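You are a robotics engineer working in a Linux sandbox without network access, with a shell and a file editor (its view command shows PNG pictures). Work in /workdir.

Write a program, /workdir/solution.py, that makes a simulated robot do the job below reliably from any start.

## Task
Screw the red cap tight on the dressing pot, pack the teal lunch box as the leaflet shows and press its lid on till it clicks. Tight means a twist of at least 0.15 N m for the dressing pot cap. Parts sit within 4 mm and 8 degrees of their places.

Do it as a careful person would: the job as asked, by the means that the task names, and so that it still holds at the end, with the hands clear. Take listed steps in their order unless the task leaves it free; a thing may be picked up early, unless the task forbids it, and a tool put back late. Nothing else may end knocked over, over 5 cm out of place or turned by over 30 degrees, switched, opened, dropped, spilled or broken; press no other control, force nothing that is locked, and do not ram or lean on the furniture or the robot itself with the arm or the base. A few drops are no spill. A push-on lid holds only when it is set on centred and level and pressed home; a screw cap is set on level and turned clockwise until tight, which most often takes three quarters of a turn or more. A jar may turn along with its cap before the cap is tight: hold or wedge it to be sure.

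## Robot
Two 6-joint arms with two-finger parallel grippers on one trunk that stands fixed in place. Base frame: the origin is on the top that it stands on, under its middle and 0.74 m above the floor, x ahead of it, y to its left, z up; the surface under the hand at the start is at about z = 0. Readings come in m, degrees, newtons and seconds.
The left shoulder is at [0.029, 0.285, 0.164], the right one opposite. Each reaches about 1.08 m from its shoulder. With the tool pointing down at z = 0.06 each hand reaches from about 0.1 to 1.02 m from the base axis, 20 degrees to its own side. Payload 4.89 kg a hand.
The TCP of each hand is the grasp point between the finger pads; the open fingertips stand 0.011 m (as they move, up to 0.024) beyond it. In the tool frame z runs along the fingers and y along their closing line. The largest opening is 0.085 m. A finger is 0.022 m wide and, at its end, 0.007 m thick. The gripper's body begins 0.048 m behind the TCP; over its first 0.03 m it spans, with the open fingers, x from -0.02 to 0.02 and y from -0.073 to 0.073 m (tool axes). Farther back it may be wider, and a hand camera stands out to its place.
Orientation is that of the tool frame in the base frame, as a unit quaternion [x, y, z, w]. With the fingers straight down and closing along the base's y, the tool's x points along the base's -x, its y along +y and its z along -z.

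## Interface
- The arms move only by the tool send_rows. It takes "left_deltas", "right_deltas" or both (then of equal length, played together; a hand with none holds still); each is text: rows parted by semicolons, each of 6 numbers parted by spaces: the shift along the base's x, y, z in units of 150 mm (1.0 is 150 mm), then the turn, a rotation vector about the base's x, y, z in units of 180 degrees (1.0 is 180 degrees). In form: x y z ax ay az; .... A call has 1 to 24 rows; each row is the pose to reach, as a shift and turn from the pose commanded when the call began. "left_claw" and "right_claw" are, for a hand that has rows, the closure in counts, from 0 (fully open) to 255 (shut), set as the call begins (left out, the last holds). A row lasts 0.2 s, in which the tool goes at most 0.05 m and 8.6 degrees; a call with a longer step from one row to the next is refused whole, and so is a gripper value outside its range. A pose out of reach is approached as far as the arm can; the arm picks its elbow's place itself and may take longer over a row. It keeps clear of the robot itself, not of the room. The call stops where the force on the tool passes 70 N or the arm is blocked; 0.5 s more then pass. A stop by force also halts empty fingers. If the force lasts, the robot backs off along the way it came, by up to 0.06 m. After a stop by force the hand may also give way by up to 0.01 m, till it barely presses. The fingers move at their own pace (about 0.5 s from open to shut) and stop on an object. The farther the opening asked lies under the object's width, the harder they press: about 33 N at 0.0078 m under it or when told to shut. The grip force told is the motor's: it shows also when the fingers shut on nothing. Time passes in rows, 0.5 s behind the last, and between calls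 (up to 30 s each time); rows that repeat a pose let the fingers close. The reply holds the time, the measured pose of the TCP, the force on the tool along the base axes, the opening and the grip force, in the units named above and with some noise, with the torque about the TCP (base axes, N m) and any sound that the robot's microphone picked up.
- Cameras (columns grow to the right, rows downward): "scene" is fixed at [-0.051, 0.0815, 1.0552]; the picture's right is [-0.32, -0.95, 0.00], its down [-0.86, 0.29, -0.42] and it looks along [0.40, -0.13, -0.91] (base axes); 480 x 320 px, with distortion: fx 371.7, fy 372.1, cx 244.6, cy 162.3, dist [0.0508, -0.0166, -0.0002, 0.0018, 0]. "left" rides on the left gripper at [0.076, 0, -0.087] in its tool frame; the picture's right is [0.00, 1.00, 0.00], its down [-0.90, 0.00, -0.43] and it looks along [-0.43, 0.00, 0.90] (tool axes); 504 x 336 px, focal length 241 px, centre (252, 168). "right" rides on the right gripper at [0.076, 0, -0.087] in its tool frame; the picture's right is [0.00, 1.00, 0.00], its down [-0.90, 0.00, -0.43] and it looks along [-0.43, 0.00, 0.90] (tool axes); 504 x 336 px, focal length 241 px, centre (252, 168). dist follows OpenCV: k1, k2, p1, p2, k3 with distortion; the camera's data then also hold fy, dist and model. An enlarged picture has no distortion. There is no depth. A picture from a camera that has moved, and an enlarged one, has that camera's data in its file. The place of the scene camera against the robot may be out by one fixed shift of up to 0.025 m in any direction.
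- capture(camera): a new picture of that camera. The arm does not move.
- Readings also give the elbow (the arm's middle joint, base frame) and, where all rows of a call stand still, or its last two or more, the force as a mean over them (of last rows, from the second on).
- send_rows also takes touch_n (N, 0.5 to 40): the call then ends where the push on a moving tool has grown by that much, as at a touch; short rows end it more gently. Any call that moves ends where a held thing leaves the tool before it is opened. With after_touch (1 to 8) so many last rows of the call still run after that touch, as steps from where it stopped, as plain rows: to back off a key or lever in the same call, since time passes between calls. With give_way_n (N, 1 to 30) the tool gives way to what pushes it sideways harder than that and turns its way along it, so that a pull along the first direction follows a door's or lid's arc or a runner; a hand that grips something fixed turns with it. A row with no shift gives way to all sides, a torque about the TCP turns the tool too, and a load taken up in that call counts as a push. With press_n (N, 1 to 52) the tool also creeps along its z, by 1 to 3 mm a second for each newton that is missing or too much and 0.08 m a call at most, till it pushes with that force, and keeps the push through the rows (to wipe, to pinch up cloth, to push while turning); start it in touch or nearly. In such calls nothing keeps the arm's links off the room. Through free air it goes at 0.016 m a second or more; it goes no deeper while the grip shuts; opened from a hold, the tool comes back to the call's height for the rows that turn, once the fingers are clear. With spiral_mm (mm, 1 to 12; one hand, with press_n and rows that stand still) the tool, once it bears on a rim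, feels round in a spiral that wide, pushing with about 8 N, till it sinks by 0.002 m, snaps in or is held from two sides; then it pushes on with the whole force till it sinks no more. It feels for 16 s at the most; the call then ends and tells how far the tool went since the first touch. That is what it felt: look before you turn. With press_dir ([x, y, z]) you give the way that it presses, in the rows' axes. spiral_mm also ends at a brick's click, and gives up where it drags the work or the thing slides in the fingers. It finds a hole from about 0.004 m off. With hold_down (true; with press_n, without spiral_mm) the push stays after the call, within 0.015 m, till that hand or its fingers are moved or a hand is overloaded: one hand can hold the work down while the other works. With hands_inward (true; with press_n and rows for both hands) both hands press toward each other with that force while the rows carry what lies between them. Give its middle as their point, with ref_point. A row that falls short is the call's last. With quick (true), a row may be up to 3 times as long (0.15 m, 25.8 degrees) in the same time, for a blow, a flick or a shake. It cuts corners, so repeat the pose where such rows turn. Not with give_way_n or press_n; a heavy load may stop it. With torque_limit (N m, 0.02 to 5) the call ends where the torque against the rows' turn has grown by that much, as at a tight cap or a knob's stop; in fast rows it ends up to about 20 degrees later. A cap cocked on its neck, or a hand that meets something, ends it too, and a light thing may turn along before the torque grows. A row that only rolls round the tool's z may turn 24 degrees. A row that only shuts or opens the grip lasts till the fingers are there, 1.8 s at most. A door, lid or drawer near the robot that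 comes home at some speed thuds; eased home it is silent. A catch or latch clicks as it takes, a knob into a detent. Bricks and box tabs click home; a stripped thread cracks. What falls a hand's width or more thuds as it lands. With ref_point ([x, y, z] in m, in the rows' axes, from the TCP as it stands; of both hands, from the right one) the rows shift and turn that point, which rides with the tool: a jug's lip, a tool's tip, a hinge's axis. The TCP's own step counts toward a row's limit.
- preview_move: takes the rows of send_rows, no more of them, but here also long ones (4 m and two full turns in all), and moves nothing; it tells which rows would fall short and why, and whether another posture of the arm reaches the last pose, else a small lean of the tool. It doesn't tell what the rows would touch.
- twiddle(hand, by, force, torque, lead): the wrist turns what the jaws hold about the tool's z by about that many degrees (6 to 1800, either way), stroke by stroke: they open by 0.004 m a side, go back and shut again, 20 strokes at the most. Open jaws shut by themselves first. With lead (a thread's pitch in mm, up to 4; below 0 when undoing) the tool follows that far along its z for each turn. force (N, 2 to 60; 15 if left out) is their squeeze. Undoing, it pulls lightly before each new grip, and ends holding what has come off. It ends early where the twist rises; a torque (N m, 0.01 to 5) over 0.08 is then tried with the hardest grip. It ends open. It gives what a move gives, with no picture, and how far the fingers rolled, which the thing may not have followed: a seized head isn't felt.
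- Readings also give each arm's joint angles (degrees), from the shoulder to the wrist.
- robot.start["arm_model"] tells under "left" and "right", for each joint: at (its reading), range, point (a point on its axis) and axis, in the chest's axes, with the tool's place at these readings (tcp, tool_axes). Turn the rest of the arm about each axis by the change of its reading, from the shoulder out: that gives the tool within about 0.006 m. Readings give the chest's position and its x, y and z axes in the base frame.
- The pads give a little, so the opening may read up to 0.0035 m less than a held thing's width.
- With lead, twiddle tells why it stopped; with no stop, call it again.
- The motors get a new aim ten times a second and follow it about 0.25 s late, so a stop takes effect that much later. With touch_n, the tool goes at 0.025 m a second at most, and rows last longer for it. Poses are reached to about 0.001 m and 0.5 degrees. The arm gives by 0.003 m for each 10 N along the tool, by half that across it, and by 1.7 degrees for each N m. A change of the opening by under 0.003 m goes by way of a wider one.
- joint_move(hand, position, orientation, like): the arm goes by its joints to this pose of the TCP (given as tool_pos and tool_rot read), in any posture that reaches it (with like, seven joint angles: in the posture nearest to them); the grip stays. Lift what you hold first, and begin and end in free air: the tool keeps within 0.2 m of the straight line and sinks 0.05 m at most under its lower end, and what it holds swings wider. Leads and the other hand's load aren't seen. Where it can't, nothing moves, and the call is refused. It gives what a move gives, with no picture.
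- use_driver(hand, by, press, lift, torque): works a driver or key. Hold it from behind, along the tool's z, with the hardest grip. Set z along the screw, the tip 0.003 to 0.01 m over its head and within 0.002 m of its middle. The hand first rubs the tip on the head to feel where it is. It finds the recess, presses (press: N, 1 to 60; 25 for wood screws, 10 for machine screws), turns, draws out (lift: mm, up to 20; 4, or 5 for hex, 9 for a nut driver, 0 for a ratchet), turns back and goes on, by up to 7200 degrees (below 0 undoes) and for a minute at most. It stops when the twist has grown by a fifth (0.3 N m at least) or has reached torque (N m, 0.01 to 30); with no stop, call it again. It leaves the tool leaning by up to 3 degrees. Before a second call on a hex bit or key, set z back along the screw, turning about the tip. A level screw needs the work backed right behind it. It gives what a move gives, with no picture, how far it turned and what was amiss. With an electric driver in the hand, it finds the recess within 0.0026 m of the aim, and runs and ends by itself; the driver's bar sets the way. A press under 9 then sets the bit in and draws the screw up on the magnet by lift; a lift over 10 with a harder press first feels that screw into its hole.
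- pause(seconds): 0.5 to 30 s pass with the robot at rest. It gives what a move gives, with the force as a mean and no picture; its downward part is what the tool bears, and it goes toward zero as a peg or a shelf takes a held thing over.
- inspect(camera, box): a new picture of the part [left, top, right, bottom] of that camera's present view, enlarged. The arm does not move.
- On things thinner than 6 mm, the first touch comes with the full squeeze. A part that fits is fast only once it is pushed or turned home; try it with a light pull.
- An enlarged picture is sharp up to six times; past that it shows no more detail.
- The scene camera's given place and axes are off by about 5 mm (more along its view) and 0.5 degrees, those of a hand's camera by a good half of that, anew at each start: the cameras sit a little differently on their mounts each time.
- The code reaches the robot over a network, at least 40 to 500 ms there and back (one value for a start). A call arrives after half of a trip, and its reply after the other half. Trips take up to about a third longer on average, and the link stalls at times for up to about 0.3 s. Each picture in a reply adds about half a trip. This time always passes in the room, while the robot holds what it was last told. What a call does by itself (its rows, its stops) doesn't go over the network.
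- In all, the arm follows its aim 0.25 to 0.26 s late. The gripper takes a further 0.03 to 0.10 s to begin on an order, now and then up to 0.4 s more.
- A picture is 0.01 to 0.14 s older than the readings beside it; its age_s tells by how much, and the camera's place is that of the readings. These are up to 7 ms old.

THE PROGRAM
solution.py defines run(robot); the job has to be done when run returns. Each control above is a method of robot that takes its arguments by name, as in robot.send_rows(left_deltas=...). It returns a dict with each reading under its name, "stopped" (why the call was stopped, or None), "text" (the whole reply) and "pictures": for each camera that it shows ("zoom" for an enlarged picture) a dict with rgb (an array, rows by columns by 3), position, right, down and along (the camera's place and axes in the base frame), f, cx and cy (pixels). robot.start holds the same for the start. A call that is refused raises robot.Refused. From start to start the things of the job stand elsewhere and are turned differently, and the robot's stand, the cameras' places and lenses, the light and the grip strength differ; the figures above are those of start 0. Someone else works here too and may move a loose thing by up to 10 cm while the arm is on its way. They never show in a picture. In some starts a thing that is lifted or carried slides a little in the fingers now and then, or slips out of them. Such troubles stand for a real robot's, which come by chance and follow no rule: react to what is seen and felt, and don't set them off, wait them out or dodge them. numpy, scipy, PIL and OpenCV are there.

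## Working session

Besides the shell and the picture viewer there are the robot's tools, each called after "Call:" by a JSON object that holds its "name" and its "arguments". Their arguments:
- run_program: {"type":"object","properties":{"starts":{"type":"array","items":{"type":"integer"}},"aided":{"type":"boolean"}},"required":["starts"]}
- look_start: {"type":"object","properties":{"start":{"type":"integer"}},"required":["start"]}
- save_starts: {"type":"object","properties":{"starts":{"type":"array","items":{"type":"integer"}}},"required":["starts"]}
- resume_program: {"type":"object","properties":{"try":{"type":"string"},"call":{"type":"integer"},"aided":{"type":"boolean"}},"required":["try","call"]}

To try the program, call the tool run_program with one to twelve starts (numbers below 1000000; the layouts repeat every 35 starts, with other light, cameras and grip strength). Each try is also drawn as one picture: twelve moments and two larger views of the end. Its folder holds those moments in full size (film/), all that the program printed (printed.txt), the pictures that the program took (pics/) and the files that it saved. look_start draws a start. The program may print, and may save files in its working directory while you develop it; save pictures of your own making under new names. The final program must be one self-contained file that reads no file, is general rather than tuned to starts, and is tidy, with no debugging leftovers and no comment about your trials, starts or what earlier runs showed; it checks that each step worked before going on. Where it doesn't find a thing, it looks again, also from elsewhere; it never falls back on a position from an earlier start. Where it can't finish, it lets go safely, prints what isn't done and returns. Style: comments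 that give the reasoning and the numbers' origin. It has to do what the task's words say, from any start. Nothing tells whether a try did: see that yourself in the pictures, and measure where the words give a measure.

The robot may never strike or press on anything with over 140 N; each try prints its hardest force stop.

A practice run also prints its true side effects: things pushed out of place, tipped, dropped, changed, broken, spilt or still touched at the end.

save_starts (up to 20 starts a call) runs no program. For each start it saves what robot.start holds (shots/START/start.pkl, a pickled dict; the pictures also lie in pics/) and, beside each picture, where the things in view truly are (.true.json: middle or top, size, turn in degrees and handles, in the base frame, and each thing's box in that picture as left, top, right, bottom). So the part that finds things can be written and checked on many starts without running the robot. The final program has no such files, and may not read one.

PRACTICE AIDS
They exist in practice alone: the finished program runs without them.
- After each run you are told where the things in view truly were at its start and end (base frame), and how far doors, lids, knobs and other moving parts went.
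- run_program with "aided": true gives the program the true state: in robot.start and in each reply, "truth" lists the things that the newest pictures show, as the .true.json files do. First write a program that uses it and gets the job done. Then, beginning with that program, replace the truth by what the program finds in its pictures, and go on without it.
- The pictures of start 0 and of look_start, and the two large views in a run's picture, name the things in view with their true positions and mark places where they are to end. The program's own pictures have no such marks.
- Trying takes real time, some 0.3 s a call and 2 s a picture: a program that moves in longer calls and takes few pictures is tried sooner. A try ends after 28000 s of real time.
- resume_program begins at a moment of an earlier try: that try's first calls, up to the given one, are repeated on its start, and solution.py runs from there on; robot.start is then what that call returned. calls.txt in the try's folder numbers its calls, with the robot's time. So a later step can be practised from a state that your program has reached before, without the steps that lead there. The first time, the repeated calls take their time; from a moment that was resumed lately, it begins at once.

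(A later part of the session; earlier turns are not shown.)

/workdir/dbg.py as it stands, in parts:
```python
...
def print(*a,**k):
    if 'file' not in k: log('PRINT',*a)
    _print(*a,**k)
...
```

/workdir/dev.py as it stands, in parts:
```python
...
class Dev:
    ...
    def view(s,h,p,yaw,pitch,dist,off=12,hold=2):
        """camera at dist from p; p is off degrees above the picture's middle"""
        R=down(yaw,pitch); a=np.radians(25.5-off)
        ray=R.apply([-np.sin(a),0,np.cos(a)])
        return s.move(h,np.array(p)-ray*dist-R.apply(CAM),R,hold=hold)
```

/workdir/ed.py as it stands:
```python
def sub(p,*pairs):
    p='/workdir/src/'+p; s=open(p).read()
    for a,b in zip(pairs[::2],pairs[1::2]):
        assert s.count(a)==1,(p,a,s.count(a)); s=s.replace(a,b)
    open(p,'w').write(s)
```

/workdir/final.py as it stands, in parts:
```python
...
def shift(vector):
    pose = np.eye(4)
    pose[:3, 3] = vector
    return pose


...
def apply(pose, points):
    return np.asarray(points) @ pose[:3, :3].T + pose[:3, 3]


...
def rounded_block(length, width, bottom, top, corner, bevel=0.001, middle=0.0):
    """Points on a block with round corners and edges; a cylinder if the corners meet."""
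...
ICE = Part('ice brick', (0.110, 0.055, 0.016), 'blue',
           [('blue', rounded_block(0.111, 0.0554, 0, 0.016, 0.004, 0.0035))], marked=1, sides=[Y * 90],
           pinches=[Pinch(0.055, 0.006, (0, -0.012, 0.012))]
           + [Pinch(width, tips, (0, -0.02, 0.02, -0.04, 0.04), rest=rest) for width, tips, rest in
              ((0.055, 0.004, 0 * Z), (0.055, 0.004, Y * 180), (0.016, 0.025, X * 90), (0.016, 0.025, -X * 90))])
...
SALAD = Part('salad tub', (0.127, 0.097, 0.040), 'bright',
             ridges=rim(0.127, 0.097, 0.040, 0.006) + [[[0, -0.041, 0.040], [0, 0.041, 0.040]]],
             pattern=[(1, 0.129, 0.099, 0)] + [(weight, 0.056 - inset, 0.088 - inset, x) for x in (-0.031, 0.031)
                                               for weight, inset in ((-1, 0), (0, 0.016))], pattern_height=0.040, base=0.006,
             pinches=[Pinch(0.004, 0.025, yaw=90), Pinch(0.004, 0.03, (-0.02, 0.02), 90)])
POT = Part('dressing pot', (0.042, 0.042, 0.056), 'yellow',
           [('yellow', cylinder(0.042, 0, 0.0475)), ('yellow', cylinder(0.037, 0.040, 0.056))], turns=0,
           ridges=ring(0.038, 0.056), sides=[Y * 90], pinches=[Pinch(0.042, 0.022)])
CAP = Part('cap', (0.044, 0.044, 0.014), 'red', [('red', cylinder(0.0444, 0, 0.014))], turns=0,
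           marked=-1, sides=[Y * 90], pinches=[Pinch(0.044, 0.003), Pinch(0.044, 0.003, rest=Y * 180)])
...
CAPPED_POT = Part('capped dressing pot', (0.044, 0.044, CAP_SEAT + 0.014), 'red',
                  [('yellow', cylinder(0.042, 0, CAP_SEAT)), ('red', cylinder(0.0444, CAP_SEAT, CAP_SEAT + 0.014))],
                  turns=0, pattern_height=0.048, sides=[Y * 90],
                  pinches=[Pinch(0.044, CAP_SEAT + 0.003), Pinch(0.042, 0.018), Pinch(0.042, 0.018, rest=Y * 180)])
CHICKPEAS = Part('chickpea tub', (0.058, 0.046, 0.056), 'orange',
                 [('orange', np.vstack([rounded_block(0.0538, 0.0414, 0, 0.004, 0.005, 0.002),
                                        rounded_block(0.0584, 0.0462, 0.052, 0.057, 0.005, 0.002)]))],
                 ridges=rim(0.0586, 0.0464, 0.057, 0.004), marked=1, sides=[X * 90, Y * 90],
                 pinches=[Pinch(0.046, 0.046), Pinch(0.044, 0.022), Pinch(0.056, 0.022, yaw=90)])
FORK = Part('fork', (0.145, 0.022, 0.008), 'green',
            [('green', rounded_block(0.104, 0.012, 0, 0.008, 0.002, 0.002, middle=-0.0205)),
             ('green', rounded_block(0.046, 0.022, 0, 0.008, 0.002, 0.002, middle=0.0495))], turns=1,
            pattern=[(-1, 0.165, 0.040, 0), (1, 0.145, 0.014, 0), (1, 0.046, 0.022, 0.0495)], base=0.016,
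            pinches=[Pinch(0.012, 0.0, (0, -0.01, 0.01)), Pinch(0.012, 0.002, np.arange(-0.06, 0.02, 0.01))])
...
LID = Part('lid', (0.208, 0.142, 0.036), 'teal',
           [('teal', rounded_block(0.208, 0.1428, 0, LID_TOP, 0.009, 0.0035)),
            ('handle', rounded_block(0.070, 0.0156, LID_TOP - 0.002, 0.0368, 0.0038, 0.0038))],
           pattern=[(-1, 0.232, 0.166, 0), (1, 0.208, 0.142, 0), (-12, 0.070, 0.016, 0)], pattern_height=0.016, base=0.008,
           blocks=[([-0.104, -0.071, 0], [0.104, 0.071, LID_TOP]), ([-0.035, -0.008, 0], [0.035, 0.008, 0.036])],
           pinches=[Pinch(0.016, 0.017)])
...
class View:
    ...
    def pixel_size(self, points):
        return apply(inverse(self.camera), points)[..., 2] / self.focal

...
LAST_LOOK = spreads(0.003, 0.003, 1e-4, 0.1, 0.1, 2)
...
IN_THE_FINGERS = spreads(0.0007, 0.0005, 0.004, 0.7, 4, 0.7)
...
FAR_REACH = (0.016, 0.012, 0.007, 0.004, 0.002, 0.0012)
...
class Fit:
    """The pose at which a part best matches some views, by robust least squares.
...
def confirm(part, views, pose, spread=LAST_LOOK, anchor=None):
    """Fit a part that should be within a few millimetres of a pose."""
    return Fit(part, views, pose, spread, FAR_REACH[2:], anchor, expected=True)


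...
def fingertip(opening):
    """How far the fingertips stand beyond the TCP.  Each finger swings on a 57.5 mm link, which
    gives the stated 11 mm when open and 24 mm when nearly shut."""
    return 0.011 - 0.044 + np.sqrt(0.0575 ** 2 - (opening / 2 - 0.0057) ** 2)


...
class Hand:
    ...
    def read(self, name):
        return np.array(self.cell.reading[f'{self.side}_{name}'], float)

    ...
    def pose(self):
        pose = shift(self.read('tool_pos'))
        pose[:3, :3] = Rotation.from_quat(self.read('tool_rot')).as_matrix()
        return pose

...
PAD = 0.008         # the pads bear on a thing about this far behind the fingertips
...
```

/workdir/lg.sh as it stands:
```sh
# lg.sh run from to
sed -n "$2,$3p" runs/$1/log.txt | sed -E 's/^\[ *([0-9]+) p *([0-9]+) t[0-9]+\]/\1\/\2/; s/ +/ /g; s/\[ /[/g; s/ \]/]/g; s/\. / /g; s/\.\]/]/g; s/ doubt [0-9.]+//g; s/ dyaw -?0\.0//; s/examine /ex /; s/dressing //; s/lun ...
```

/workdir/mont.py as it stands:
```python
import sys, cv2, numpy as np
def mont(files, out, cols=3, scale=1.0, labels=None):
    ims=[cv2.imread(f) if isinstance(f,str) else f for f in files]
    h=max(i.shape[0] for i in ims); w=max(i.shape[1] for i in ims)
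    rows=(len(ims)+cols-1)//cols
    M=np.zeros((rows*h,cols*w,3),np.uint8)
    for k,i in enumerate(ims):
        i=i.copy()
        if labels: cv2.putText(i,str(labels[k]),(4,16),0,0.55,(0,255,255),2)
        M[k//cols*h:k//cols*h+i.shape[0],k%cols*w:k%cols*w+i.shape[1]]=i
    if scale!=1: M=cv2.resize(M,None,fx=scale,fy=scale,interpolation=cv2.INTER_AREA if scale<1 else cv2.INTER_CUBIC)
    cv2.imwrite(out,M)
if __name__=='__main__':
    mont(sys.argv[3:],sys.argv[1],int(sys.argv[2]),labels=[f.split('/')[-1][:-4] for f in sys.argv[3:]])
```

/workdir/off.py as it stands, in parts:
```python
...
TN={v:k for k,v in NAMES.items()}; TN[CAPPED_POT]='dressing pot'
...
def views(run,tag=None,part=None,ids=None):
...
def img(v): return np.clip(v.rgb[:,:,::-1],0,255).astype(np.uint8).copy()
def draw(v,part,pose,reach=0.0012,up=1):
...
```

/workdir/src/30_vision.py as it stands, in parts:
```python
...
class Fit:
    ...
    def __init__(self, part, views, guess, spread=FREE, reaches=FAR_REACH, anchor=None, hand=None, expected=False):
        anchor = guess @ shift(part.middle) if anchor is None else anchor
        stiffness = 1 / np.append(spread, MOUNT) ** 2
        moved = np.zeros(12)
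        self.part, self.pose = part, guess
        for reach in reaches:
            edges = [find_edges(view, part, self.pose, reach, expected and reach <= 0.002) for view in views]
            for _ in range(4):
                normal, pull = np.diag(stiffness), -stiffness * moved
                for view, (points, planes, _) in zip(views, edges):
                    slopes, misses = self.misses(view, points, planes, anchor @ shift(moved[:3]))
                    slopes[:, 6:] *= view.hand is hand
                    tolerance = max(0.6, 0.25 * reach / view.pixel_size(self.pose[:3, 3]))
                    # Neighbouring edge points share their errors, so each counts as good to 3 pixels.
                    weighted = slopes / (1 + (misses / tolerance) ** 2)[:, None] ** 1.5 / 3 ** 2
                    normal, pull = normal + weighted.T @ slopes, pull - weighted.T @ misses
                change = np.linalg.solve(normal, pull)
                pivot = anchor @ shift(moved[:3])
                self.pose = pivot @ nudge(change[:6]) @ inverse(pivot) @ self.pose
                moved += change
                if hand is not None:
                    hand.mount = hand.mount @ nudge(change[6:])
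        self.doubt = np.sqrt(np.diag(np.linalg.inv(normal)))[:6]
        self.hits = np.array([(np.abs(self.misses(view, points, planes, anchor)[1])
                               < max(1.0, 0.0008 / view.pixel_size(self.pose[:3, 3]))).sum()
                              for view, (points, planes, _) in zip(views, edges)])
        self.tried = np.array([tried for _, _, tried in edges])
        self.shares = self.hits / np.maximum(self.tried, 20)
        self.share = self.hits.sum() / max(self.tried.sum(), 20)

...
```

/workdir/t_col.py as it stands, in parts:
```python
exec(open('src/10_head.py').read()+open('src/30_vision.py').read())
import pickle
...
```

```bash
cd /workdir; echo 19; sh lg.sh 028_start19 60 76 190; echo 18; sh lg.sh 028_start18 78 96 190; echo 10; sh lg.sh 028_start10 294 316 190; echo 20; sh lg.sh 028_start20 12 26 190; echo 22; sh lg.sh 028_start22 28 42
```

```text
19
253/83 look_into_box capped pot at [244 93 33] err [0.2 -0.9 1.5] tilt 0.7/0 sh [0.87 0.78] n [31 36] misfit [1.5 0.7]
259/87 ex chickpea tub at [164 -196 34] err [0 -0.5 0.3] tilt 12.2/12 dyaw 0.4 sh [0.88 0.72] n [172 172]
259/87 pick chickpea tub left cost 6.4 lean 0 open 0.070 tool yaw -167 goal [0.265 0.046 0.021]
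272/88 feel False off [-0.3 0.2 0.4] [0.1 0.1 -0.3] last fit chickpea tub at [163 -196 34] err [-0.8 -1.1 0.1] tilt 12.2/12 dyaw 0.1 sh [0.87] n [172]
274/88 pick grip 0.046 20.7
276/89 in hand chickpea tub at [266 44 116] err [0.1 0.2 1] tilt 0.9/0 dyaw -0.7 moved [0.9 0.5 -0.5] [-0.1 -0.7 0.4] sh [0.56, 0.66, 0.66, 0.66, 0.66, 0.65] [144]
277/90 sight_box at [187 56 33] err [-0.8 0.5 0] tilt 0.0/0 dyaw -0.3
279/90 feel False off [0.4 0 -0.5] [0.1 0 0.1]
279/90 release chickpea tub [0.4 -0.1 15.5]
285/92 PRINT Setback: the box is not where it was.
291/96 ex box at [188 56 33] err [-0.4 0.3 0] tilt 0.0/0 dyaw 179.7 sh [0.81 0.97] n [81 123]
297/100 ex chickpea tub at [265 48 32] err [0.4 0.5 -0.2] tilt 0.9/0 dyaw 0.5 sh [0.86 0.59] n [148 112]
301/102 look_into_box chickpea tub at [265 47 32] err [0.1 0.3 -0.2] tilt 0.7/0 dyaw 0.4 sh [0.85 0.97] n [97 96] misfit [1 0.7]
307/106 ex fork at [284 297 20] err [-0.5 -0.2 0] tilt 0.0/0 dyaw -0.2 sh [0.9 0.93] n [144 173]
307/106 pick fork left cost 34.1 lean 0 open 0.036 tool yaw -89 goal [0.167 0.104 0.068]
314/107 feel False off [0.1 0 0.3] [0.2 0 0.3] last fit fork at [286 297 20] err [0.6 -0.3 0] tilt 0.0/0 dyaw -0.2 sh [0.95] n [128]
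316/107 pick grip 0.0117 20.9
18
360/97 feel False off [-0.6 -0.6 -1] [0 -0 0.3] last fit fork at [311 359 20] err [-0.3 -0.4 -0] tilt 0.0/0 dyaw -0.1 sh [0.5] n [133]
362/97 pick grip 0.012 33.1
365/98 in hand fork at [199 44 105] err [-2.7 0.6 10.8] tilt 6.4/0 dyaw 0.1 moved [2.7 0.1 -10.7] [-0.1 6.3 -0.3] sh [0.5, 0.63, 0.59, 0.58, 0.66, 0.37] [111]
366/99 sight_box at [219 91 33] err [0.4 0.1 0] tilt 0.0/0 dyaw -0.2
369/99 feel False off [-0.5 -0.6 -0.8] [-0 -0.4 -0.1]
376/99 release fork [0 0.6 34.2]
383/101 look_into_box fork at [208 41 50] err [0.6 1.4 -5] tilt 0.0/4 dyaw 1.6 sh [0.41 0.82] n [98 93] misfit [4.2 2]
390/105 ex fork at [208 40 55] err [0.7 -0.1 -0.2] tilt 4.2/4 sh [0.81 0.92] n [139 178]
390/105 PRINT Setback: the fork does not sit in its place.
397/109 ex box at [220 90 33] err [0.9 -0.5 -0] tilt 0.0/0 dyaw 179.7 sh [0.97 0.9] n [121 79]
404/113 ex fork at [208 40 54] err [0.6 0.3 -0.5] tilt 4.6/4 dyaw 0.2 sh [0.76 0.99] n [148 157]
404/113 coax fork at [208 40 54] err [0.6 0.3 -0.5] tilt 4.6/4 dyaw 0.2 [-0.0044 -0.0001 0.0045]
407/113 feel True off [-0.5 -0.3 8.3] [0.2 -0.1 -0.1]
407/113 touch_top left lean 0 high 4.8
408/113 l {'press_n': 4} [203.6 41.5 78] j6 30.9 F [0.4, -0.3, 3.4] T [-0.02, -0.01, 0.0] 0.0001 []
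414/115 look_into_box fork at [204 41 50] err [0.3 -0 -0] tilt 0.0/0 dyaw -0.1 sh [0.76 0.66] n [91 101] misfit [1.3 0.1]
417/115 feel True off [0.3 -0.8 9.2] [-0.1 -0.2 -0]
417/115 touch_top left lean 0 high 1.2
423/117 look_into_box salad tub at [254 92 40] err [0.1 -0.3 0.3] tilt 0.5/0 sh [1 0.88] n [98 119] misfit [1.2 0.6] | capped pot at [153 98 32] err [-0.1 0.3 -0.2] tilt 0.2/0 dyaw 0.0 sh [0
10
1073/112 pick ice brick right cost 6.6 lean 0 open 0.079 tool yaw -139 goal [0.336 0.063 0.02]
1085/113 feel False off [0.3 -0.3 -1] [-0.2 0 -0.1] last fit ice brick at [161 243 13] err [0 -0.9 -0] tilt 6.4/6 sh [0.95] n [120]
1087/113 pick grip 0.0553 42.6
1089/114 in hand ice brick at [336 62 97] err [-1 -0.9 1.1] tilt 0.5/0 dyaw 0.2 moved [-0.1 0.4 -1.1] [-0 0.3 0.1] sh [0.97] [105]
1090/115 sight_box at [370 69 33] err [-0.1 -0.7 0] tilt 0.0/0 dyaw 0.2
1096/115 feel False off [0.1 0.8 0.8] [0.2 0 0.1]
1098/115 release ice brick [0.3 -0.2 17.8]
1106/117 look_into_box ice brick at [338 63 12] err [2.5 1.3 -4] tilt 0.0/4 dyaw 1.3 sh [0.12 0.88] n [64 86] misfit [2.5 0.9]
1109/117 feel True off [-0.1 -1 11.4] [0 0.2 -0.2]
1109/117 touch_top left lean 0 high 3.4
1110/117 PRINT Setback: the ice brick does not sit in its place.
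1118/121 ex box at [370 70 33] err [0 0.3 0] tilt 0.0/0 dyaw 0.3 sh [0.98 0.99] n [202 131]
1124/125 ex ice brick at [335 63 12] err [0.2 1.2 0.1] tilt 0.5/0 dyaw 0.2 sh [0.96 0.69] n [78 90]
1128/127 look_into_box ice brick at [335 63 12] err [0.1 0.7 0] tilt 0.0/0 sh [0.65 0.74] n [77 69] misfit [1 0.4]
1131/127 feel True off [0.5 1 7.6] [-0.2 -0.3 0.1]
1131/127 touch_top left lean 0 high -0.4
1139/131 ex salad tub at [420 365 28] err [-0 0.4 0] tilt 0.0/0 dyaw -0.2 sh [1 0.83] n [119 119]
1139/131 pick salad tub left cost 3.7 lean 0 open 0.028 tool yaw 4 goal [0.336 0.063 0.02]
1147/132 feel False off [0.4 0.5 0.3] [0 0 -0] last fit salad tub at [420 366 28] err [0.4 0.6 0] tilt 0.0/0 dyaw -0.2 sh [0.86] n [104]
1149/132 pick grip 0.004 39.7
1151/133 in hand salad tub at [337 62 109] err [0 -0.6 1.2] tilt 0.3/0 dyaw -0.2 moved [0 -0 -0.7] [-0.1 -0 0.2] sh [0.89] [85]
1152/134 sight_box at [370 70 33] err [0.2 -0.3 0] tilt 0.0/0
1156/134 feel True off [0.3 0.4 1.2] [-0 0.3 0.3]
20
88/50 find_strokes {'right': (30, 160), 'left': (10, 160)}
88/50 plan_move cap
88/50 pick cap right cost -1.2 lean 45 open 0.068 tool yaw -177 goal [0.38 0.105 0]
94/51 feel False off [-0.3 -0.5 0.4] [0.2 0 0] last fit cap at [228 -389 14] err [-0.3 0.3 -0.5] tilt 21.1/21 sh [0.99] n [120]
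96/51 pick grip 0.044 25.9
99/52 in hand cap at [380 105 94] err [3.2 -2.4 65.2] tilt 0.2/40 moved [0 0 0] [0 0 0] sh [0.49, 0.27, 0.25, 0.29, 0.45, 0.25] [85]
99/52 PRINT Setback: the cap does not lie in the fingers as it should.
99/52 set_aside cap
100/53 in hand cap at [381 119 88] err [-44.2 14.8 80.7] tilt 14.9/0 moved [14.6 0.6 -5.5] [-0 14.9 0.1] sh [0.28, 0.5, 0.35, 0.32, 0.34, 0.29] [86]
101/53 l {} [107.8 143.2 250.8] j6 -8.6 F [0.2, 0.2, 0.1] T [0.0, 0.01, 0.01] 0.0851 row 1 (right hand): the held thing left the tool; the commanded pose is now the []
101/53 PRINT Setback: the cap slipped out of the fingers.
109/57 ex cap at [425 104 7] err [-0.2 0.1 -0] tilt 0.0/0 sh [0.96 1] n [120 120]
116/61 ex pot at [442 -66 28] err [0.3 -0.8 0] tilt 0.0/0 sh [0.98 0.94] n [150 171]
116/61 find_strokes {'right': (30, 160), 'left': (0, 160)}
116/61 pick cap right cost -14.8 lean 0 open 0.058 tool yaw -121 goal None
22
149/55 set_aside capped pot
150/56 in hand capped pot at [405 -307 219] err [0.5 0.1 1.3] tilt 1.5/0 moved [0.1 0.5 -0.6] [-0.3 0.1 -0] sh [0.98] [94]
153/56 feel True off [1.5 0.4 21.1] [0.1 0.1 -0]
153/56 release capped pot 0
161/60 ex ice brick at [49 168 8] err [-0.2 0 -0] tilt 0.0/0 dyaw -0.6 sh [0.81 0.81] n [120 120]
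161/60 pick ice brick left cost 7.5 lean 0 open 0.079 tool yaw -93 goal [0.229 -0.017 0.02]
167/61 feel True off [-0.4 -0.4 2.2] [0 0.2 -0.1] last fit ice brick at [49 166 8] err [74.3 16.8 -0] tilt 0.0/0 dyaw -0.4 sh [0.83] n [120]
168/61 PRINT Setback: the fingers shut to 0 mm instead of 55 mm.
176/65 ex box at [219 16 33] err [0.3 0.3 0] tilt 0.0/0 dyaw 0.2 sh [0.96 0.88] n [129 202]
182/69 ex ice brick at [-25 149 8] err [0.3 0.2 -0] tilt 0.0/0 dyaw -0.3 sh [0.67 0.85] n [72 120]
182/69 pick ice brick left cost 1.0 lean 0 open 0.079 tool yaw 88 goal [0.229 -0.018 0.02]
188/70 feel False off [0.6 0.1 -0.5] [0 0.2 0.2] last fit ice brick at [-25 151 8] err [-0.1 1.9 -0] tilt 0.0/0 dyaw -0.5 sh [0.84] n [120]
190/70 pick grip 0.0548 26.6
192/71 in hand ice brick at [229 -18 97] err [0.1 2.2 -0.4] tilt 0.5/0 dyaw -0.7 moved [0.4 0.4 -0.2] [-0.1 0.5 0.1] sh [1.0] [103]
193/72 sight_box at [219 17 33] err [0.1 1.5 0] tilt 0.0/0 dyaw 0.1
```

```bash
cd /workdir; cat t_v.py; cat off.py; grep -n "salad" runs/028_start0/log.txt | head -3 | cut -c1-200
```

```text
# t_v.py run:id:part ...   draws the part at its noted pose
exec(open('off.py').read())
ims=[];lab=[];C={}
for spec in sys.argv[1:]:
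    r,i,n=spec.split(':'); v,=views(r,ids=[int(i)])
    if n:
        p=BYNAME[n]; pose=v.things[p]; f=Fit(p,[v],pose,LAST_LOOK,FAR_REACH[2:]); print(spec,v.tag,round(f.share,2),f.tried); ims.append(draw(v,p,f.pose))
    else: ims.append(img(v))
    lab.append(spec[4:])
mont(ims,'v/m.png',4,0.62,lab)
import glob,pickle,sys,time
exec(''.join(open(f).read() for f in sorted(glob.glob('/workdir/src/*.py'))))
from mont import mont
np.set_printoptions(linewidth=250,suppress=True)
NAMES={'teal lunch box':BOX,'ice brick':ICE,'salad tub':SALAD,'chickpea tub':CHICKPEAS,'dressing pot':POT,'lunch fork':FORK,'dressing pot cap':CAP,'lunch box lid':LID}
TN={v:k for k,v in NAMES.items()}; TN[CAPPED_POT]='dressing pot'
BYNAME={p.name:p for p in list(NAMES.values())+[CAPPED_POT,LEAFLET,*BOARDS]}
class Fake: pass
def setpose(c,side,T,op):
    c.reading[side+'_tool_pos']=T[:3,3]; c.reading[side+'_tool_rot']=Rotation.from_matrix(T[:3,:3]).as_quat(); c.reading[side+'_opening']=op
def load(f):
    d=pickle.load(open(f,'rb')); c=Fake(); c.reading={}; c.table=Table(); c.hands={s:Hand(c,s) for s in('left','right')}
    for l in d['log']:
        h=c.hands[l['hand']]; setpose(c,h.side,l['pose'],l['opening']); setpose(c,h.other.side,l['other'],l.get('other_opening',0.085)); l['view']=View(h,l['pic'])
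        if 'mount' in l: h.mount=l['mount']
    return c,d['log'],d.get('truth')
def views(run,tag=None,part=None,ids=None):
    d=pickle.load(open(f'/workdir/runs/{run}/views.pkl' if '/' not in run else run+'/views.pkl','rb')); H={}
    for s,m in d['mounts'].items(): H[s]=Fake(); H[s].mount=m
    out=[]
    for r in d['views']:
        if (ids and r['id']+1 not in ids) or (tag and r['tag']!=tag) or (part and r['part']!=part.name): continue
        v=View.__new__(View); v.__dict__.update(r); v.hand=H[r['side']]; v.things={BYNAME[k]:t for k,t in r['things'].items()}
        v.raw=cv2.imdecode(r['png'],1); v.rgb=cv2.GaussianBlur(v.raw.astype(np.float32),(0,0),0.6)*r['gains']; v.rgb=v.rgb.clip(0,255*r['gains'].min()); out.append(v)
    return out
def tpose(t):
    p=NAMES[t['name']]; T=shift(t['centre'])@turn(Z*t['yaw'])
    if t['tilt']>60: T=T@turn(X*90)
    return T@shift(-p.middle)
def img(v): return np.clip(v.rgb[:,:,::-1],0,255).astype(np.uint8).copy()
def draw(v,part,pose,reach=0.0012,up=1):
    im=img(v)
    if up>1: im=cv2.resize(im,None,fx=up,fy=up,interpolation=cv2.INTER_CUBIC)
    def dot(p,c): cv2.circle(im,(int(((p[0]+.5)*up-.5)*16),int(((p[1]+.5)*up-.5)*16)),14,c,-1,cv2.LINE_AA,4)
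    al=[p for _,p,_ in outline_points(v,part,pose)]+[np.linspace(a,b,2+int(np.linalg.norm(b-a)/0.006)) for a,b in part.ridges]
    P=apply(pose,np.vstack(al))
    for p,s in zip(v.project(P).clip(-1e3,2e3),v.shows(P)&~v.crosses(v.things.keys()-{part},P)): dot(p,(255,0,255) if s else (255,255,255))
    pts,pl,_=find_edges(v,part,pose,reach)
    if len(pts):
        m=(pl*apply(inverse(v.camera),apply(pose,pts))).sum(1)
        for p,e in zip(v.project(apply(pose,pts)),m): dot(p,(0,0,0) if abs(e)<max(1,0.0008/v.pixel_size(pose[:3,3])) else (0,0,255))
    return im
STARTS=(0,1,2,4,6,7,8,11,13,15,17,20)
def recal(V):
    """recompute the mounts from the last calibration views"""
    out={}
    for side in('right','left'):
        W=[v for v in V if v.tag=='calibrate' and v.side==side][-5:]; W=W[1:]; h=W[0].hand; t=W[-1].truth['teal lunch box']
        h.mount=np.eye(4); f=Fit(BOX,W,tpose(t),ON_THE_TABLE,hand=h); out[side]=(f,W,h)
    return out
5:[ 47 p 26 t92] examine salad tub at [461. 260.  26.] err [1.2 0.  0.2] tilt 5.7/5 dyaw 0.2 sh [1. 1.] n [114 119] doubt 0.5
62:[270 p 81 t537] examine salad tub at [399. 259.  31.] err [-61.5  -0.5   5.4] tilt 5.3/5 dyaw 0.2 sh [0.75 0.59] n [ 93 119] doubt 0.8
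63:[270 p 81 t537] pick salad tub left cost 4.0 lean 0 open 0.028 tool yaw 90 goal [0.267 0.06  0.02 ]
```

```bash
cd /workdir; export OMP_NUM_THREADS=1 OPENBLAS_NUM_THREADS=1; python t_v.py 028_start0:78: 028_start0:79: 028_start0:80: 028_start0:81: 028_start19:91:"lunch box" 028_start19:92:"lunch box" 028_start18:97:fork 028_start18:98:
```

```text
028_start19:91:lunch box look_into_box 0.75 [114]
028_start19:92:lunch box look_into_box 0.56 [146]
028_start18:97:fork pick 0.5 [133]
```

View /workdir/v/m.png

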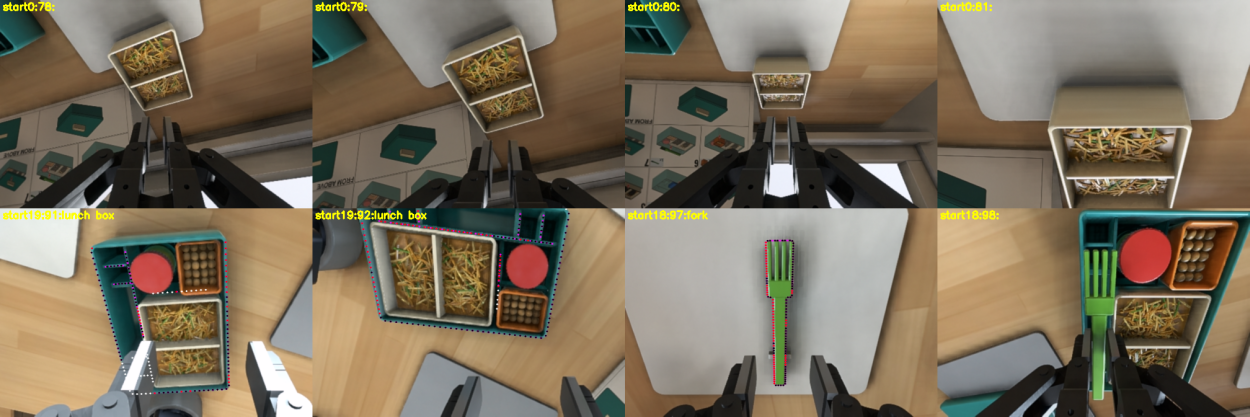

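```bash
cd /workdir; export OMP_NUM_THREADS=1 OPENBLAS_NUM_THREADS=1; cat > t_f.py <<'E'
exec(open('off.py').read())
v,w=views('028_start18',ids=[97,98])
f=Fit(FORK,[v],v.things[FORK],LAST_LOOK,FAR_REACH[2:],expected=True)
a=draw(v,FORK,f.pose,up=3)[100:950,600:950]; b=cv2.resize(img(v),None,fx=3,fy=3,interpolation=cv2.INTER_CUBIC)[100:950,600:950]
g=Fit(FORK,[w],w.things[FORK],IN_THE_FINGERS,FAR_REACH[2:],expected=True)
c=draw(w,FORK,g.pose,up=3)[150:1000,550:900]; d=cv2.resize(img(w),None,fx=3,fy=3,interpolation=cv2.INTER_CUBIC)[150:1000,550:900]
print(f.share,g.share, v.pixel_size(f.pose[:3,3]))
cv2.imwrite('v/m.png',np.hstack([a,b,c,d]))
print(v.rgb[200,232:268].round().astype(int).tolist())
E
python t_f.py
```

```text
0.5037593984962406 0.4954954954954955 0.0006084583936003527
[[139, 139, 134], [134, 134, 129], [132, 132, 127], [131, 132, 127], [130, 132, 126], [128, 130, 124], [125, 131, 121], [119, 135, 115], [124, 155, 121], [146, 190, 140], [113, 165, 97], [89, 145, 63], [87, 145, 56], [88, 145, 54], [88, 146, 54], [89, 146, 55], [89, 146, 55], [88, 146, 55], [88, 147, 55], [88, 148, 56], [89, 147, 55], [89, 148, 55], [89, 149, 55], [91, 148, 57], [92, 146, 58], [82, 129, 49], [68, 104, 39], [71, 94, 51], [83, 94, 71], [88, 92, 82], [88, 91, 84], [89, 92, 86], [90, 92, 86], [90, 92, 86], [89, 91, 85], [92, 93, 87]]
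```

View /workdir/v/m.png

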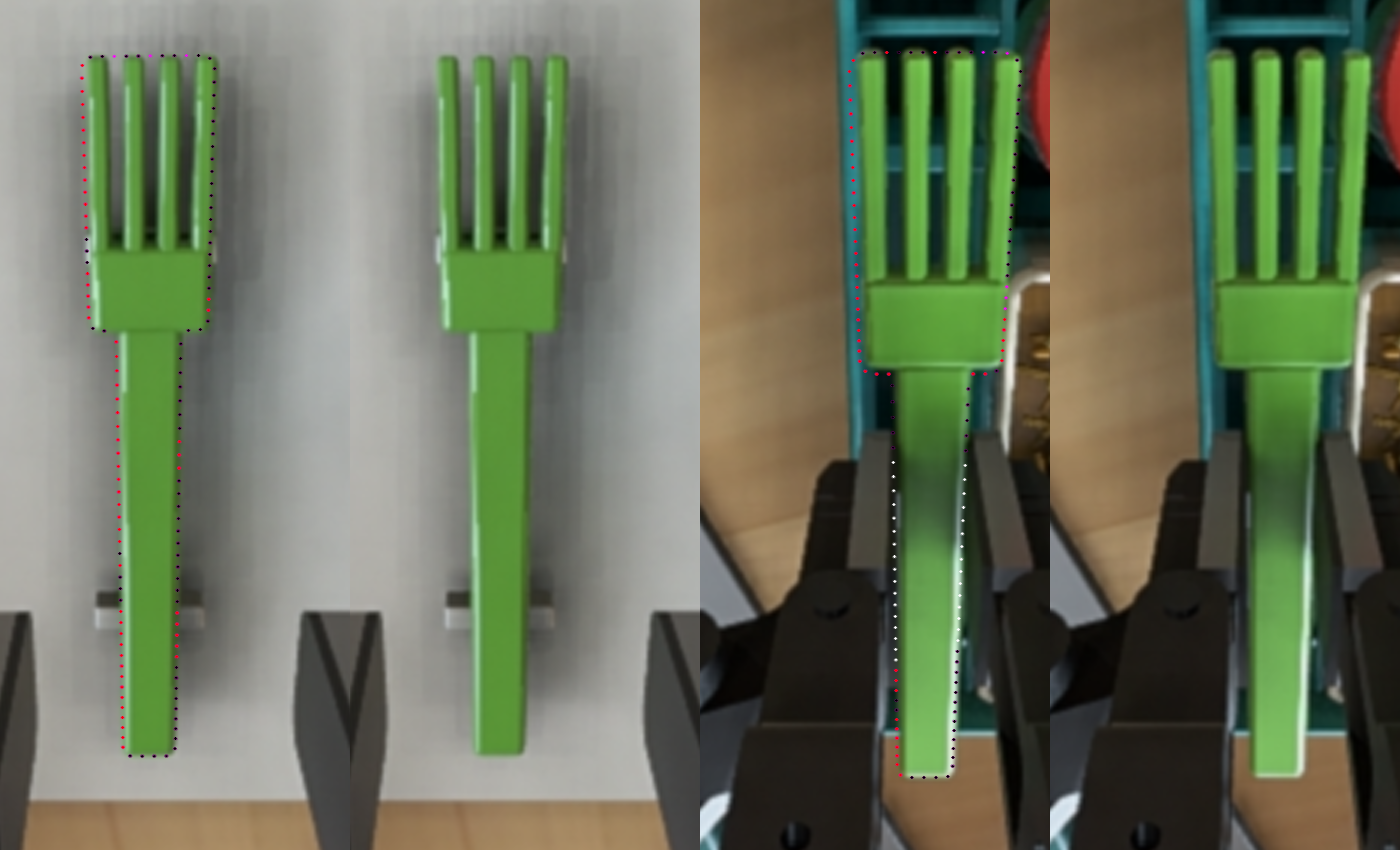

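```bash
cd /workdir; export OMP_NUM_THREADS=1 OPENBLAS_NUM_THREADS=1; cat > t_f.py <<'E'
exec(open('off.py').read())
V=[]
for r in sorted(glob.glob('runs/025_*')+glob.glob('runs/028_*')):
    try: W=views(r,tag='pick',part=FORK)+views(r,tag='measure_load',part=FORK)
    except Exception as e: print(r,e); continue
    V+=W
print(len(V))
def mk(hw,Hw,bev,L=0.145,HL=0.046):
    FORK.pieces=[('green', rounded_block(L-HL+0.005, hw, 0, 0.008, bev, bev, middle=-(HL-0.005)/2)),('green', rounded_block(HL, Hw, 0, 0.008, bev, bev, middle=(L-HL)/2))]
for hw,Hw,bev,L,HL in [(.012,.022,.002,.145,.046),(.0115,.0215,.002,.145,.046),(.012,.021,.002,.145,.046),(.0115,.021,.002,.145,.046),(.011,.021,.002,.145,.046),(.0115,.021,.002,.1445,.045),(.0115,.0213,.002,.145,.0453),(.012,.022,.003,.145,.046)]:
    mk(hw,Hw,bev,L,HL); o={'pick':[],'measure_load':[]}; E=[]
    for v in V:
        if v.tag=='pick': f=confirm(FORK,[v],v.things[FORK])
        else:
            f=confirm(FORK,[v],v.things[FORK],IN_THE_FINGERS,v.pose@shift(Z*(fingertip(v.opening)-PAD)))
            E.append(1000*(apply(f.pose,FORK.middle)-v.truth['lunch fork']['centre']))
        o[v.tag].append(f.share)
    print(hw,Hw,bev,L,HL,*[f'{np.sort(x)[:5].round(2)} {np.mean(x):.2f}' for x in o.values()],np.mean(E,0).round(1),np.std(E,0).round(1),np.abs(E).max(0).round(1))
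E
python t_f.py
```

```text
31
0.012 0.022 0.002 0.145 0.046 [0.5  0.52 0.59 0.6  0.62] 0.80 [0.5  0.52 0.64 0.66 0.72] 0.79 [-0.2  0.1  1.9] [0.4 0.5 1. ] [0.8 1.4 3.5]
0.0115 0.0215 0.002 0.145 0.046 [0.58 0.69 0.72 0.73 0.74] 0.85 [0.46 0.47 0.48 0.53 0.57] 0.70 [-0.1  0.   2.3] [0.4 0.5 1.2] [0.8 1.5 4.5]
0.012 0.021 0.002 0.145 0.046 [0.58 0.66 0.69 0.7  0.73] 0.83 [0.46 0.56 0.62 0.64 0.65] 0.76 [-0.2  0.1  2.5] [0.4 0.5 1.3] [0.8 1.5 5.5]
0.0115 0.021 0.002 0.145 0.046 [0.69 0.72 0.73 0.73 0.8 ] 0.86 [0.41 0.49 0.53 0.56 0.59] 0.70 [-0.1  0.   2.5] [0.4 0.5 1.4] [0.8 1.5 5.4]
0.011 0.021 0.002 0.145 0.046 [0.64 0.72 0.74 0.76 0.81] 0.85 [0.33 0.44 0.5  0.52 0.52] 0.63 [-0.1  0.   2.4] [0.3 0.5 1.6] [0.8 1.5 5.5]
0.0115 0.021 0.002 0.1445 0.045 [0.67 0.68 0.73 0.73 0.79] 0.83 [0.41 0.47 0.48 0.53 0.57] 0.66 [-0.1  0.   2.6] [0.4 0.5 1.4] [0.7 1.3 5.3]
0.0115 0.0213 0.002 0.145 0.0453 [0.64 0.68 0.73 0.74 0.8 ] 0.85 [0.45 0.49 0.52 0.55 0.58] 0.71 [-0.1  0.   2.4] [0.4 0.5 1.3] [0.8 1.5 4.9]
0.012 0.022 0.003 0.145 0.046 [0.51 0.52 0.61 0.64 0.64] 0.79 [0.49 0.54 0.58 0.63 0.75] 0.77 [-0.2  0.   2.2] [0.4 0.5 1.1] [0.8 1.3 4.2]
```

```bash
cd /workdir; export OMP_NUM_THREADS=1 OPENBLAS_NUM_THREADS=1; cat > t_f.py <<'E'
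src=''.join(open(f).read() for f in sorted(__import__('glob').glob('/workdir/src/*.py')))
o=open('off.py').read().replace("exec(''.join(open(f).read() for f in sorted(glob.glob('/workdir/src/*.py'))))","exec(src.replace('tolerance = max(0.6, 0.25 * reach /','tolerance = max(0.6, max(TOL,0.25 * reach) /'))")
exec(o)
V=[]
for r in sorted(glob.glob('runs/025_*')+glob.glob('runs/028_*')):
    for tag in ('pick','measure_load'):
        W=views(r,tag=tag)
        for v in W: v.raw=None; v.png=None; v.rgb=v.rgb.astype(np.float16)
        V+=W
print(len(V))
for p in (FORK,ICE,SALAD,CHICKPEAS,CAP,CAPPED_POT,LID):
  for TOL in (0,0.0006,0.0009):
    o={'pick':[],'measure_load':[]}; E={'pick':[],'measure_load':[]}
    for v in V:
        if v.part!=p.name or p not in v.things or (v.tag=='measure_load' and v.load!=p.name): continue
        h=v.rgb; v.rgb=h.astype(np.float32)
        if v.tag=='pick': f=confirm(p,[v],v.things[p])
        else: f=confirm(p,[v],v.things[p],IN_THE_FINGERS,v.pose@shift(Z*(fingertip(v.opening)-PAD)))
        v.rgb=h
        e=1000*(apply(f.pose,POT.middle if p is CAPPED_POT else p.middle)-v.truth[TN[p]]['centre'])
        if np.abs(e).max()<8: E[v.tag].append(e); o[v.tag].append(f.share)
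    print(p.name[:8],TOL,*[f'{np.sort(x)[:4].round(2)} {np.mean(x):.2f} rms {np.sqrt(np.mean(np.square(E[k]),0)).round(2)} |' for k,x in o.items()],flush=True)
E
python t_f.py
```

```text
360
fork 0 [0.51 0.52 0.59 0.6 ] 0.80 rms [0.48 0.52 0.09] | [0.5  0.54 0.59 0.65] 0.79 rms [0.45 0.51 2.12] |
fork 0.0006 [0.5  0.5  0.59 0.63] 0.81 rms [0.49 0.53 0.09] | [0.61 0.62 0.75 0.76] 0.83 rms [0.55 0.54 2.79] |
fork 0.0009 [0.5  0.52 0.61 0.65] 0.82 rms [0.52 0.53 0.09] | [0.61 0.71 0.74 0.79] 0.84 rms [0.64 0.55 3.04] |
ice bric 0 [0.66 0.7  0.74 0.83] 0.86 rms [0.69 1.04 0.72] | [0.69 0.84 0.97 0.97] 0.96 rms [0.51 1.04 0.81] |
ice bric 0.0006 [0.64 0.72 0.83 0.84] 0.88 rms [0.69 1.07 0.71] | [0.85 0.97 0.97 0.97] 0.98 rms [0.44 0.98 0.83] |
ice bric 0.0009 [0.64 0.84 0.84 0.84] 0.90 rms [0.68 1.07 0.71] | [0.85 0.97 0.97 0.98] 0.98 rms [0.44 0.98 0.84] |
salad tu 0 [0.58 0.76 0.77 0.8 ] 0.89 rms [0.64 0.48 0.13] | [0.53 0.63 0.75 0.82] 0.83 rms [0.43 0.47 1.  ] |
salad tu 0.0006 [0.61 0.88 0.88 0.9 ] 0.92 rms [0.65 0.49 0.14] | [0.78 0.82 0.83 0.85] 0.88 rms [0.48 0.47 0.95] |
salad tu 0.0009 [0.59 0.9  0.91 0.92] 0.94 rms [0.66 0.49 0.14] | [0.81 0.85 0.86 0.87] 0.89 rms [0.51 0.48 0.94] |
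chickpea 0 [0.66 0.68 0.72 0.77] 0.82 rms [0.63 0.52 0.4 ] | [0.56 0.59 0.66 0.68] 0.70 rms [0.38 0.41 0.74] |
chickpea 0.0006 [0.67 0.7  0.72 0.77] 0.82 rms [0.65 0.54 0.41] | [0.61 0.64 0.69 0.69] 0.72 rms [0.42 0.45 0.72] |
chickpea 0.0009 [0.66 0.67 0.73 0.77] 0.82 rms [0.7  0.55 0.41] | [0.63 0.66 0.67 0.69] 0.72 rms [0.46 0.47 0.72] |
cap 0 [0.82 0.84 0.88 0.88] 0.97 rms [0.4  0.44 0.27] | [0.66 0.71 0.72 0.79] 0.89 rms [0.46 0.47 0.62] |
cap 0.0006 [0.85 0.88 0.9  0.91] 0.97 rms [0.4  0.45 0.27] | [0.67 0.7  0.72 0.79] 0.89 rms [0.51 0.51 0.67] |
cap 0.0009 [0.85 0.86 0.91 0.92] 0.97 rms [0.39 0.45 0.27] | [0.68 0.69 0.72 0.8 ] 0.89 rms [0.56 0.55 0.73] |
capped d 0 [0.71 0.76 0.78 0.8 ] 0.90 rms [0.51 0.5  0.01] | [0.46 0.57 0.68 0.72] 0.88 rms [0.58 0.83 1.52] |
capped d 0.0006 [0.8  0.8  0.83 0.84] 0.92 rms [0.51 0.51 0.02] | [0.6  0.61 0.72 0.73] 0.89 rms [0.57 0.79 1.52] |
capped d 0.0009 [0.83 0.84 0.88 0.89] 0.93 rms [0.51 0.53 0.02] | [0.64 0.71 0.73 0.74] 0.89 rms [0.56 0.75 1.51] |
lid 0 [0.71 0.74 0.83 0.83] 0.89 rms [0.35 0.55 0.7 ] | [0.75 0.76 0.81 0.81] 0.87 rms [0.46 0.52 0.66] |
lid 0.0006 [0.73 0.75 0.83 0.85] 0.90 rms [0.37 0.53 0.7 ] | [0.76 0.83 0.83 0.85] 0.90 rms [0.46 0.54 0.66] |
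lid 0.0009 [0.74 0.75 0.82 0.86] 0.90 rms [0.4  0.53 0.7 ] | [0.78 0.84 0.85 0.88] 0.91 rms [0.46 0.58 0.65] |
```

```bash
cd /workdir; export OMP_NUM_THREADS=1 OPENBLAS_NUM_THREADS=1; python - <<'E'
from ed import sub
sub('30_vision.py',"tolerance = max(0.6, 0.25 * reach / view.pixel_size(self.pose[:3, 3]))","tolerance = max(0.6, max(0.0006, reach / 4) / view.pixel_size(self.pose[:3, 3]))")
E
cat > t_f.py <<'E'
exec(open('off.py').read())
V=[]
for r in sorted(glob.glob('runs/02[0-8]_*')):
    if '028_start10' in r: continue
    try: W=views(r,tag='pick',part=FORK)+views(r,tag='measure_load',part=FORK)
    except Exception as e: continue
    V+=W
print(len(V))
def mk(hw,Hw,bev,L=0.145,HL=0.046,H=0.008):
    FORK.pieces=[('green', rounded_block(L-HL+0.005, hw, 0.004-H/2, 0.004+H/2, bev, bev, middle=-(HL-0.005)/2)),('green', rounded_block(HL, Hw, 0.004-H/2, 0.004+H/2, bev, bev, middle=(L-HL)/2))]
for a in [(.012,.022,.002),(.0117,.0216,.002),(.0115,.0215,.002),(.0115,.021,.002),(.012,.0214,.002),(.0117,.0214,.002,.146,.046),(.0117,.0214,.001,.145,.046),(.0115,.0212,.001,.145,.046),(.0115,.0212,.001,.1455,.0455)]:
    mk(*a); o={'pick':[],'measure_load':[]}; E=[]
    for v in V:
        if v.tag=='pick': f=confirm(FORK,[v],v.things[FORK])
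        else:
            f=confirm(FORK,[v],v.things[FORK],IN_THE_FINGERS,v.pose@shift(Z*(fingertip(v.opening)-PAD)))
            E.append(1000*(apply(f.pose,FORK.middle)-v.truth['lunch fork']['centre']))
        o[v.tag].append(f.share)
    print(a,*[f'{np.sort(x)[:5].round(2)} {np.mean(x):.2f}' for x in o.values()],np.mean(E,0).round(1),np.std(E,0).round(1),np.abs(E).max(0).round(1))
E
python t_f.py
```

```text
75
(0.012, 0.022, 0.002) [0.49 0.5  0.52 0.58 0.63] 0.85 [0.59 0.59 0.64 0.74 0.75] 0.84 [ 0.  -0.   2.3] [0.5 0.6 1.1] [1.1 1.5 5.4]
(0.0117, 0.0216, 0.002) [0.53 0.55 0.68 0.7  0.71] 0.88 [0.6  0.6  0.65 0.69 0.71] 0.83 [0.  0.  3.1] [0.5 0.6 1.2] [1.1 1.6 6. ]
(0.0115, 0.0215, 0.002) [0.56 0.63 0.69 0.73 0.74] 0.89 [0.5  0.57 0.63 0.65 0.67] 0.81 [ 0.1 -0.   3.7] [0.5 0.6 1.2] [1.2 1.6 6.4]
(0.0115, 0.021, 0.002) [0.58 0.7  0.73 0.73 0.73] 0.89 [0.52 0.62 0.63 0.68 0.69] 0.81 [ 0.1 -0.   3.8] [0.5 0.6 1.3] [1.2 1.6 7.1]
(0.012, 0.0214, 0.002) [0.53 0.62 0.67 0.69 0.71] 0.86 [0.61 0.62 0.67 0.68 0.71] 0.83 [ 0.  -0.   2.7] [0.5 0.6 1.5] [1.2 1.6 6.7]
(0.0117, 0.0214, 0.002, 0.146, 0.046) [0.54 0.59 0.69 0.72 0.76] 0.88 [0.59 0.62 0.63 0.67 0.69] 0.82 [ 0.  -0.   3.1] [0.4 0.6 1.2] [0.9 1.8 6.5]
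(0.0117, 0.0214, 0.001, 0.145, 0.046) [0.54 0.54 0.67 0.7  0.72] 0.88 [0.61 0.62 0.7  0.71 0.73] 0.84 [ 0.  -0.   2.7] [0.5 0.6 1.3] [1.1 1.5 5.7]
(0.0115, 0.0212, 0.001, 0.145, 0.046) [0.57 0.65 0.72 0.73 0.78] 0.90 [0.61 0.63 0.66 0.66 0.7 ] 0.83 [ 0.1 -0.   3.1] [0.5 0.5 1.2] [1.1 1.5 5.9]
(0.0115, 0.0212, 0.001, 0.1455, 0.0455) [0.54 0.64 0.71 0.71 0.78] 0.89 [0.61 0.61 0.62 0.66 0.67] 0.80 [ 0.  -0.   3.3] [0.4 0.6 1.2] [1.  1.7 6.1]
```

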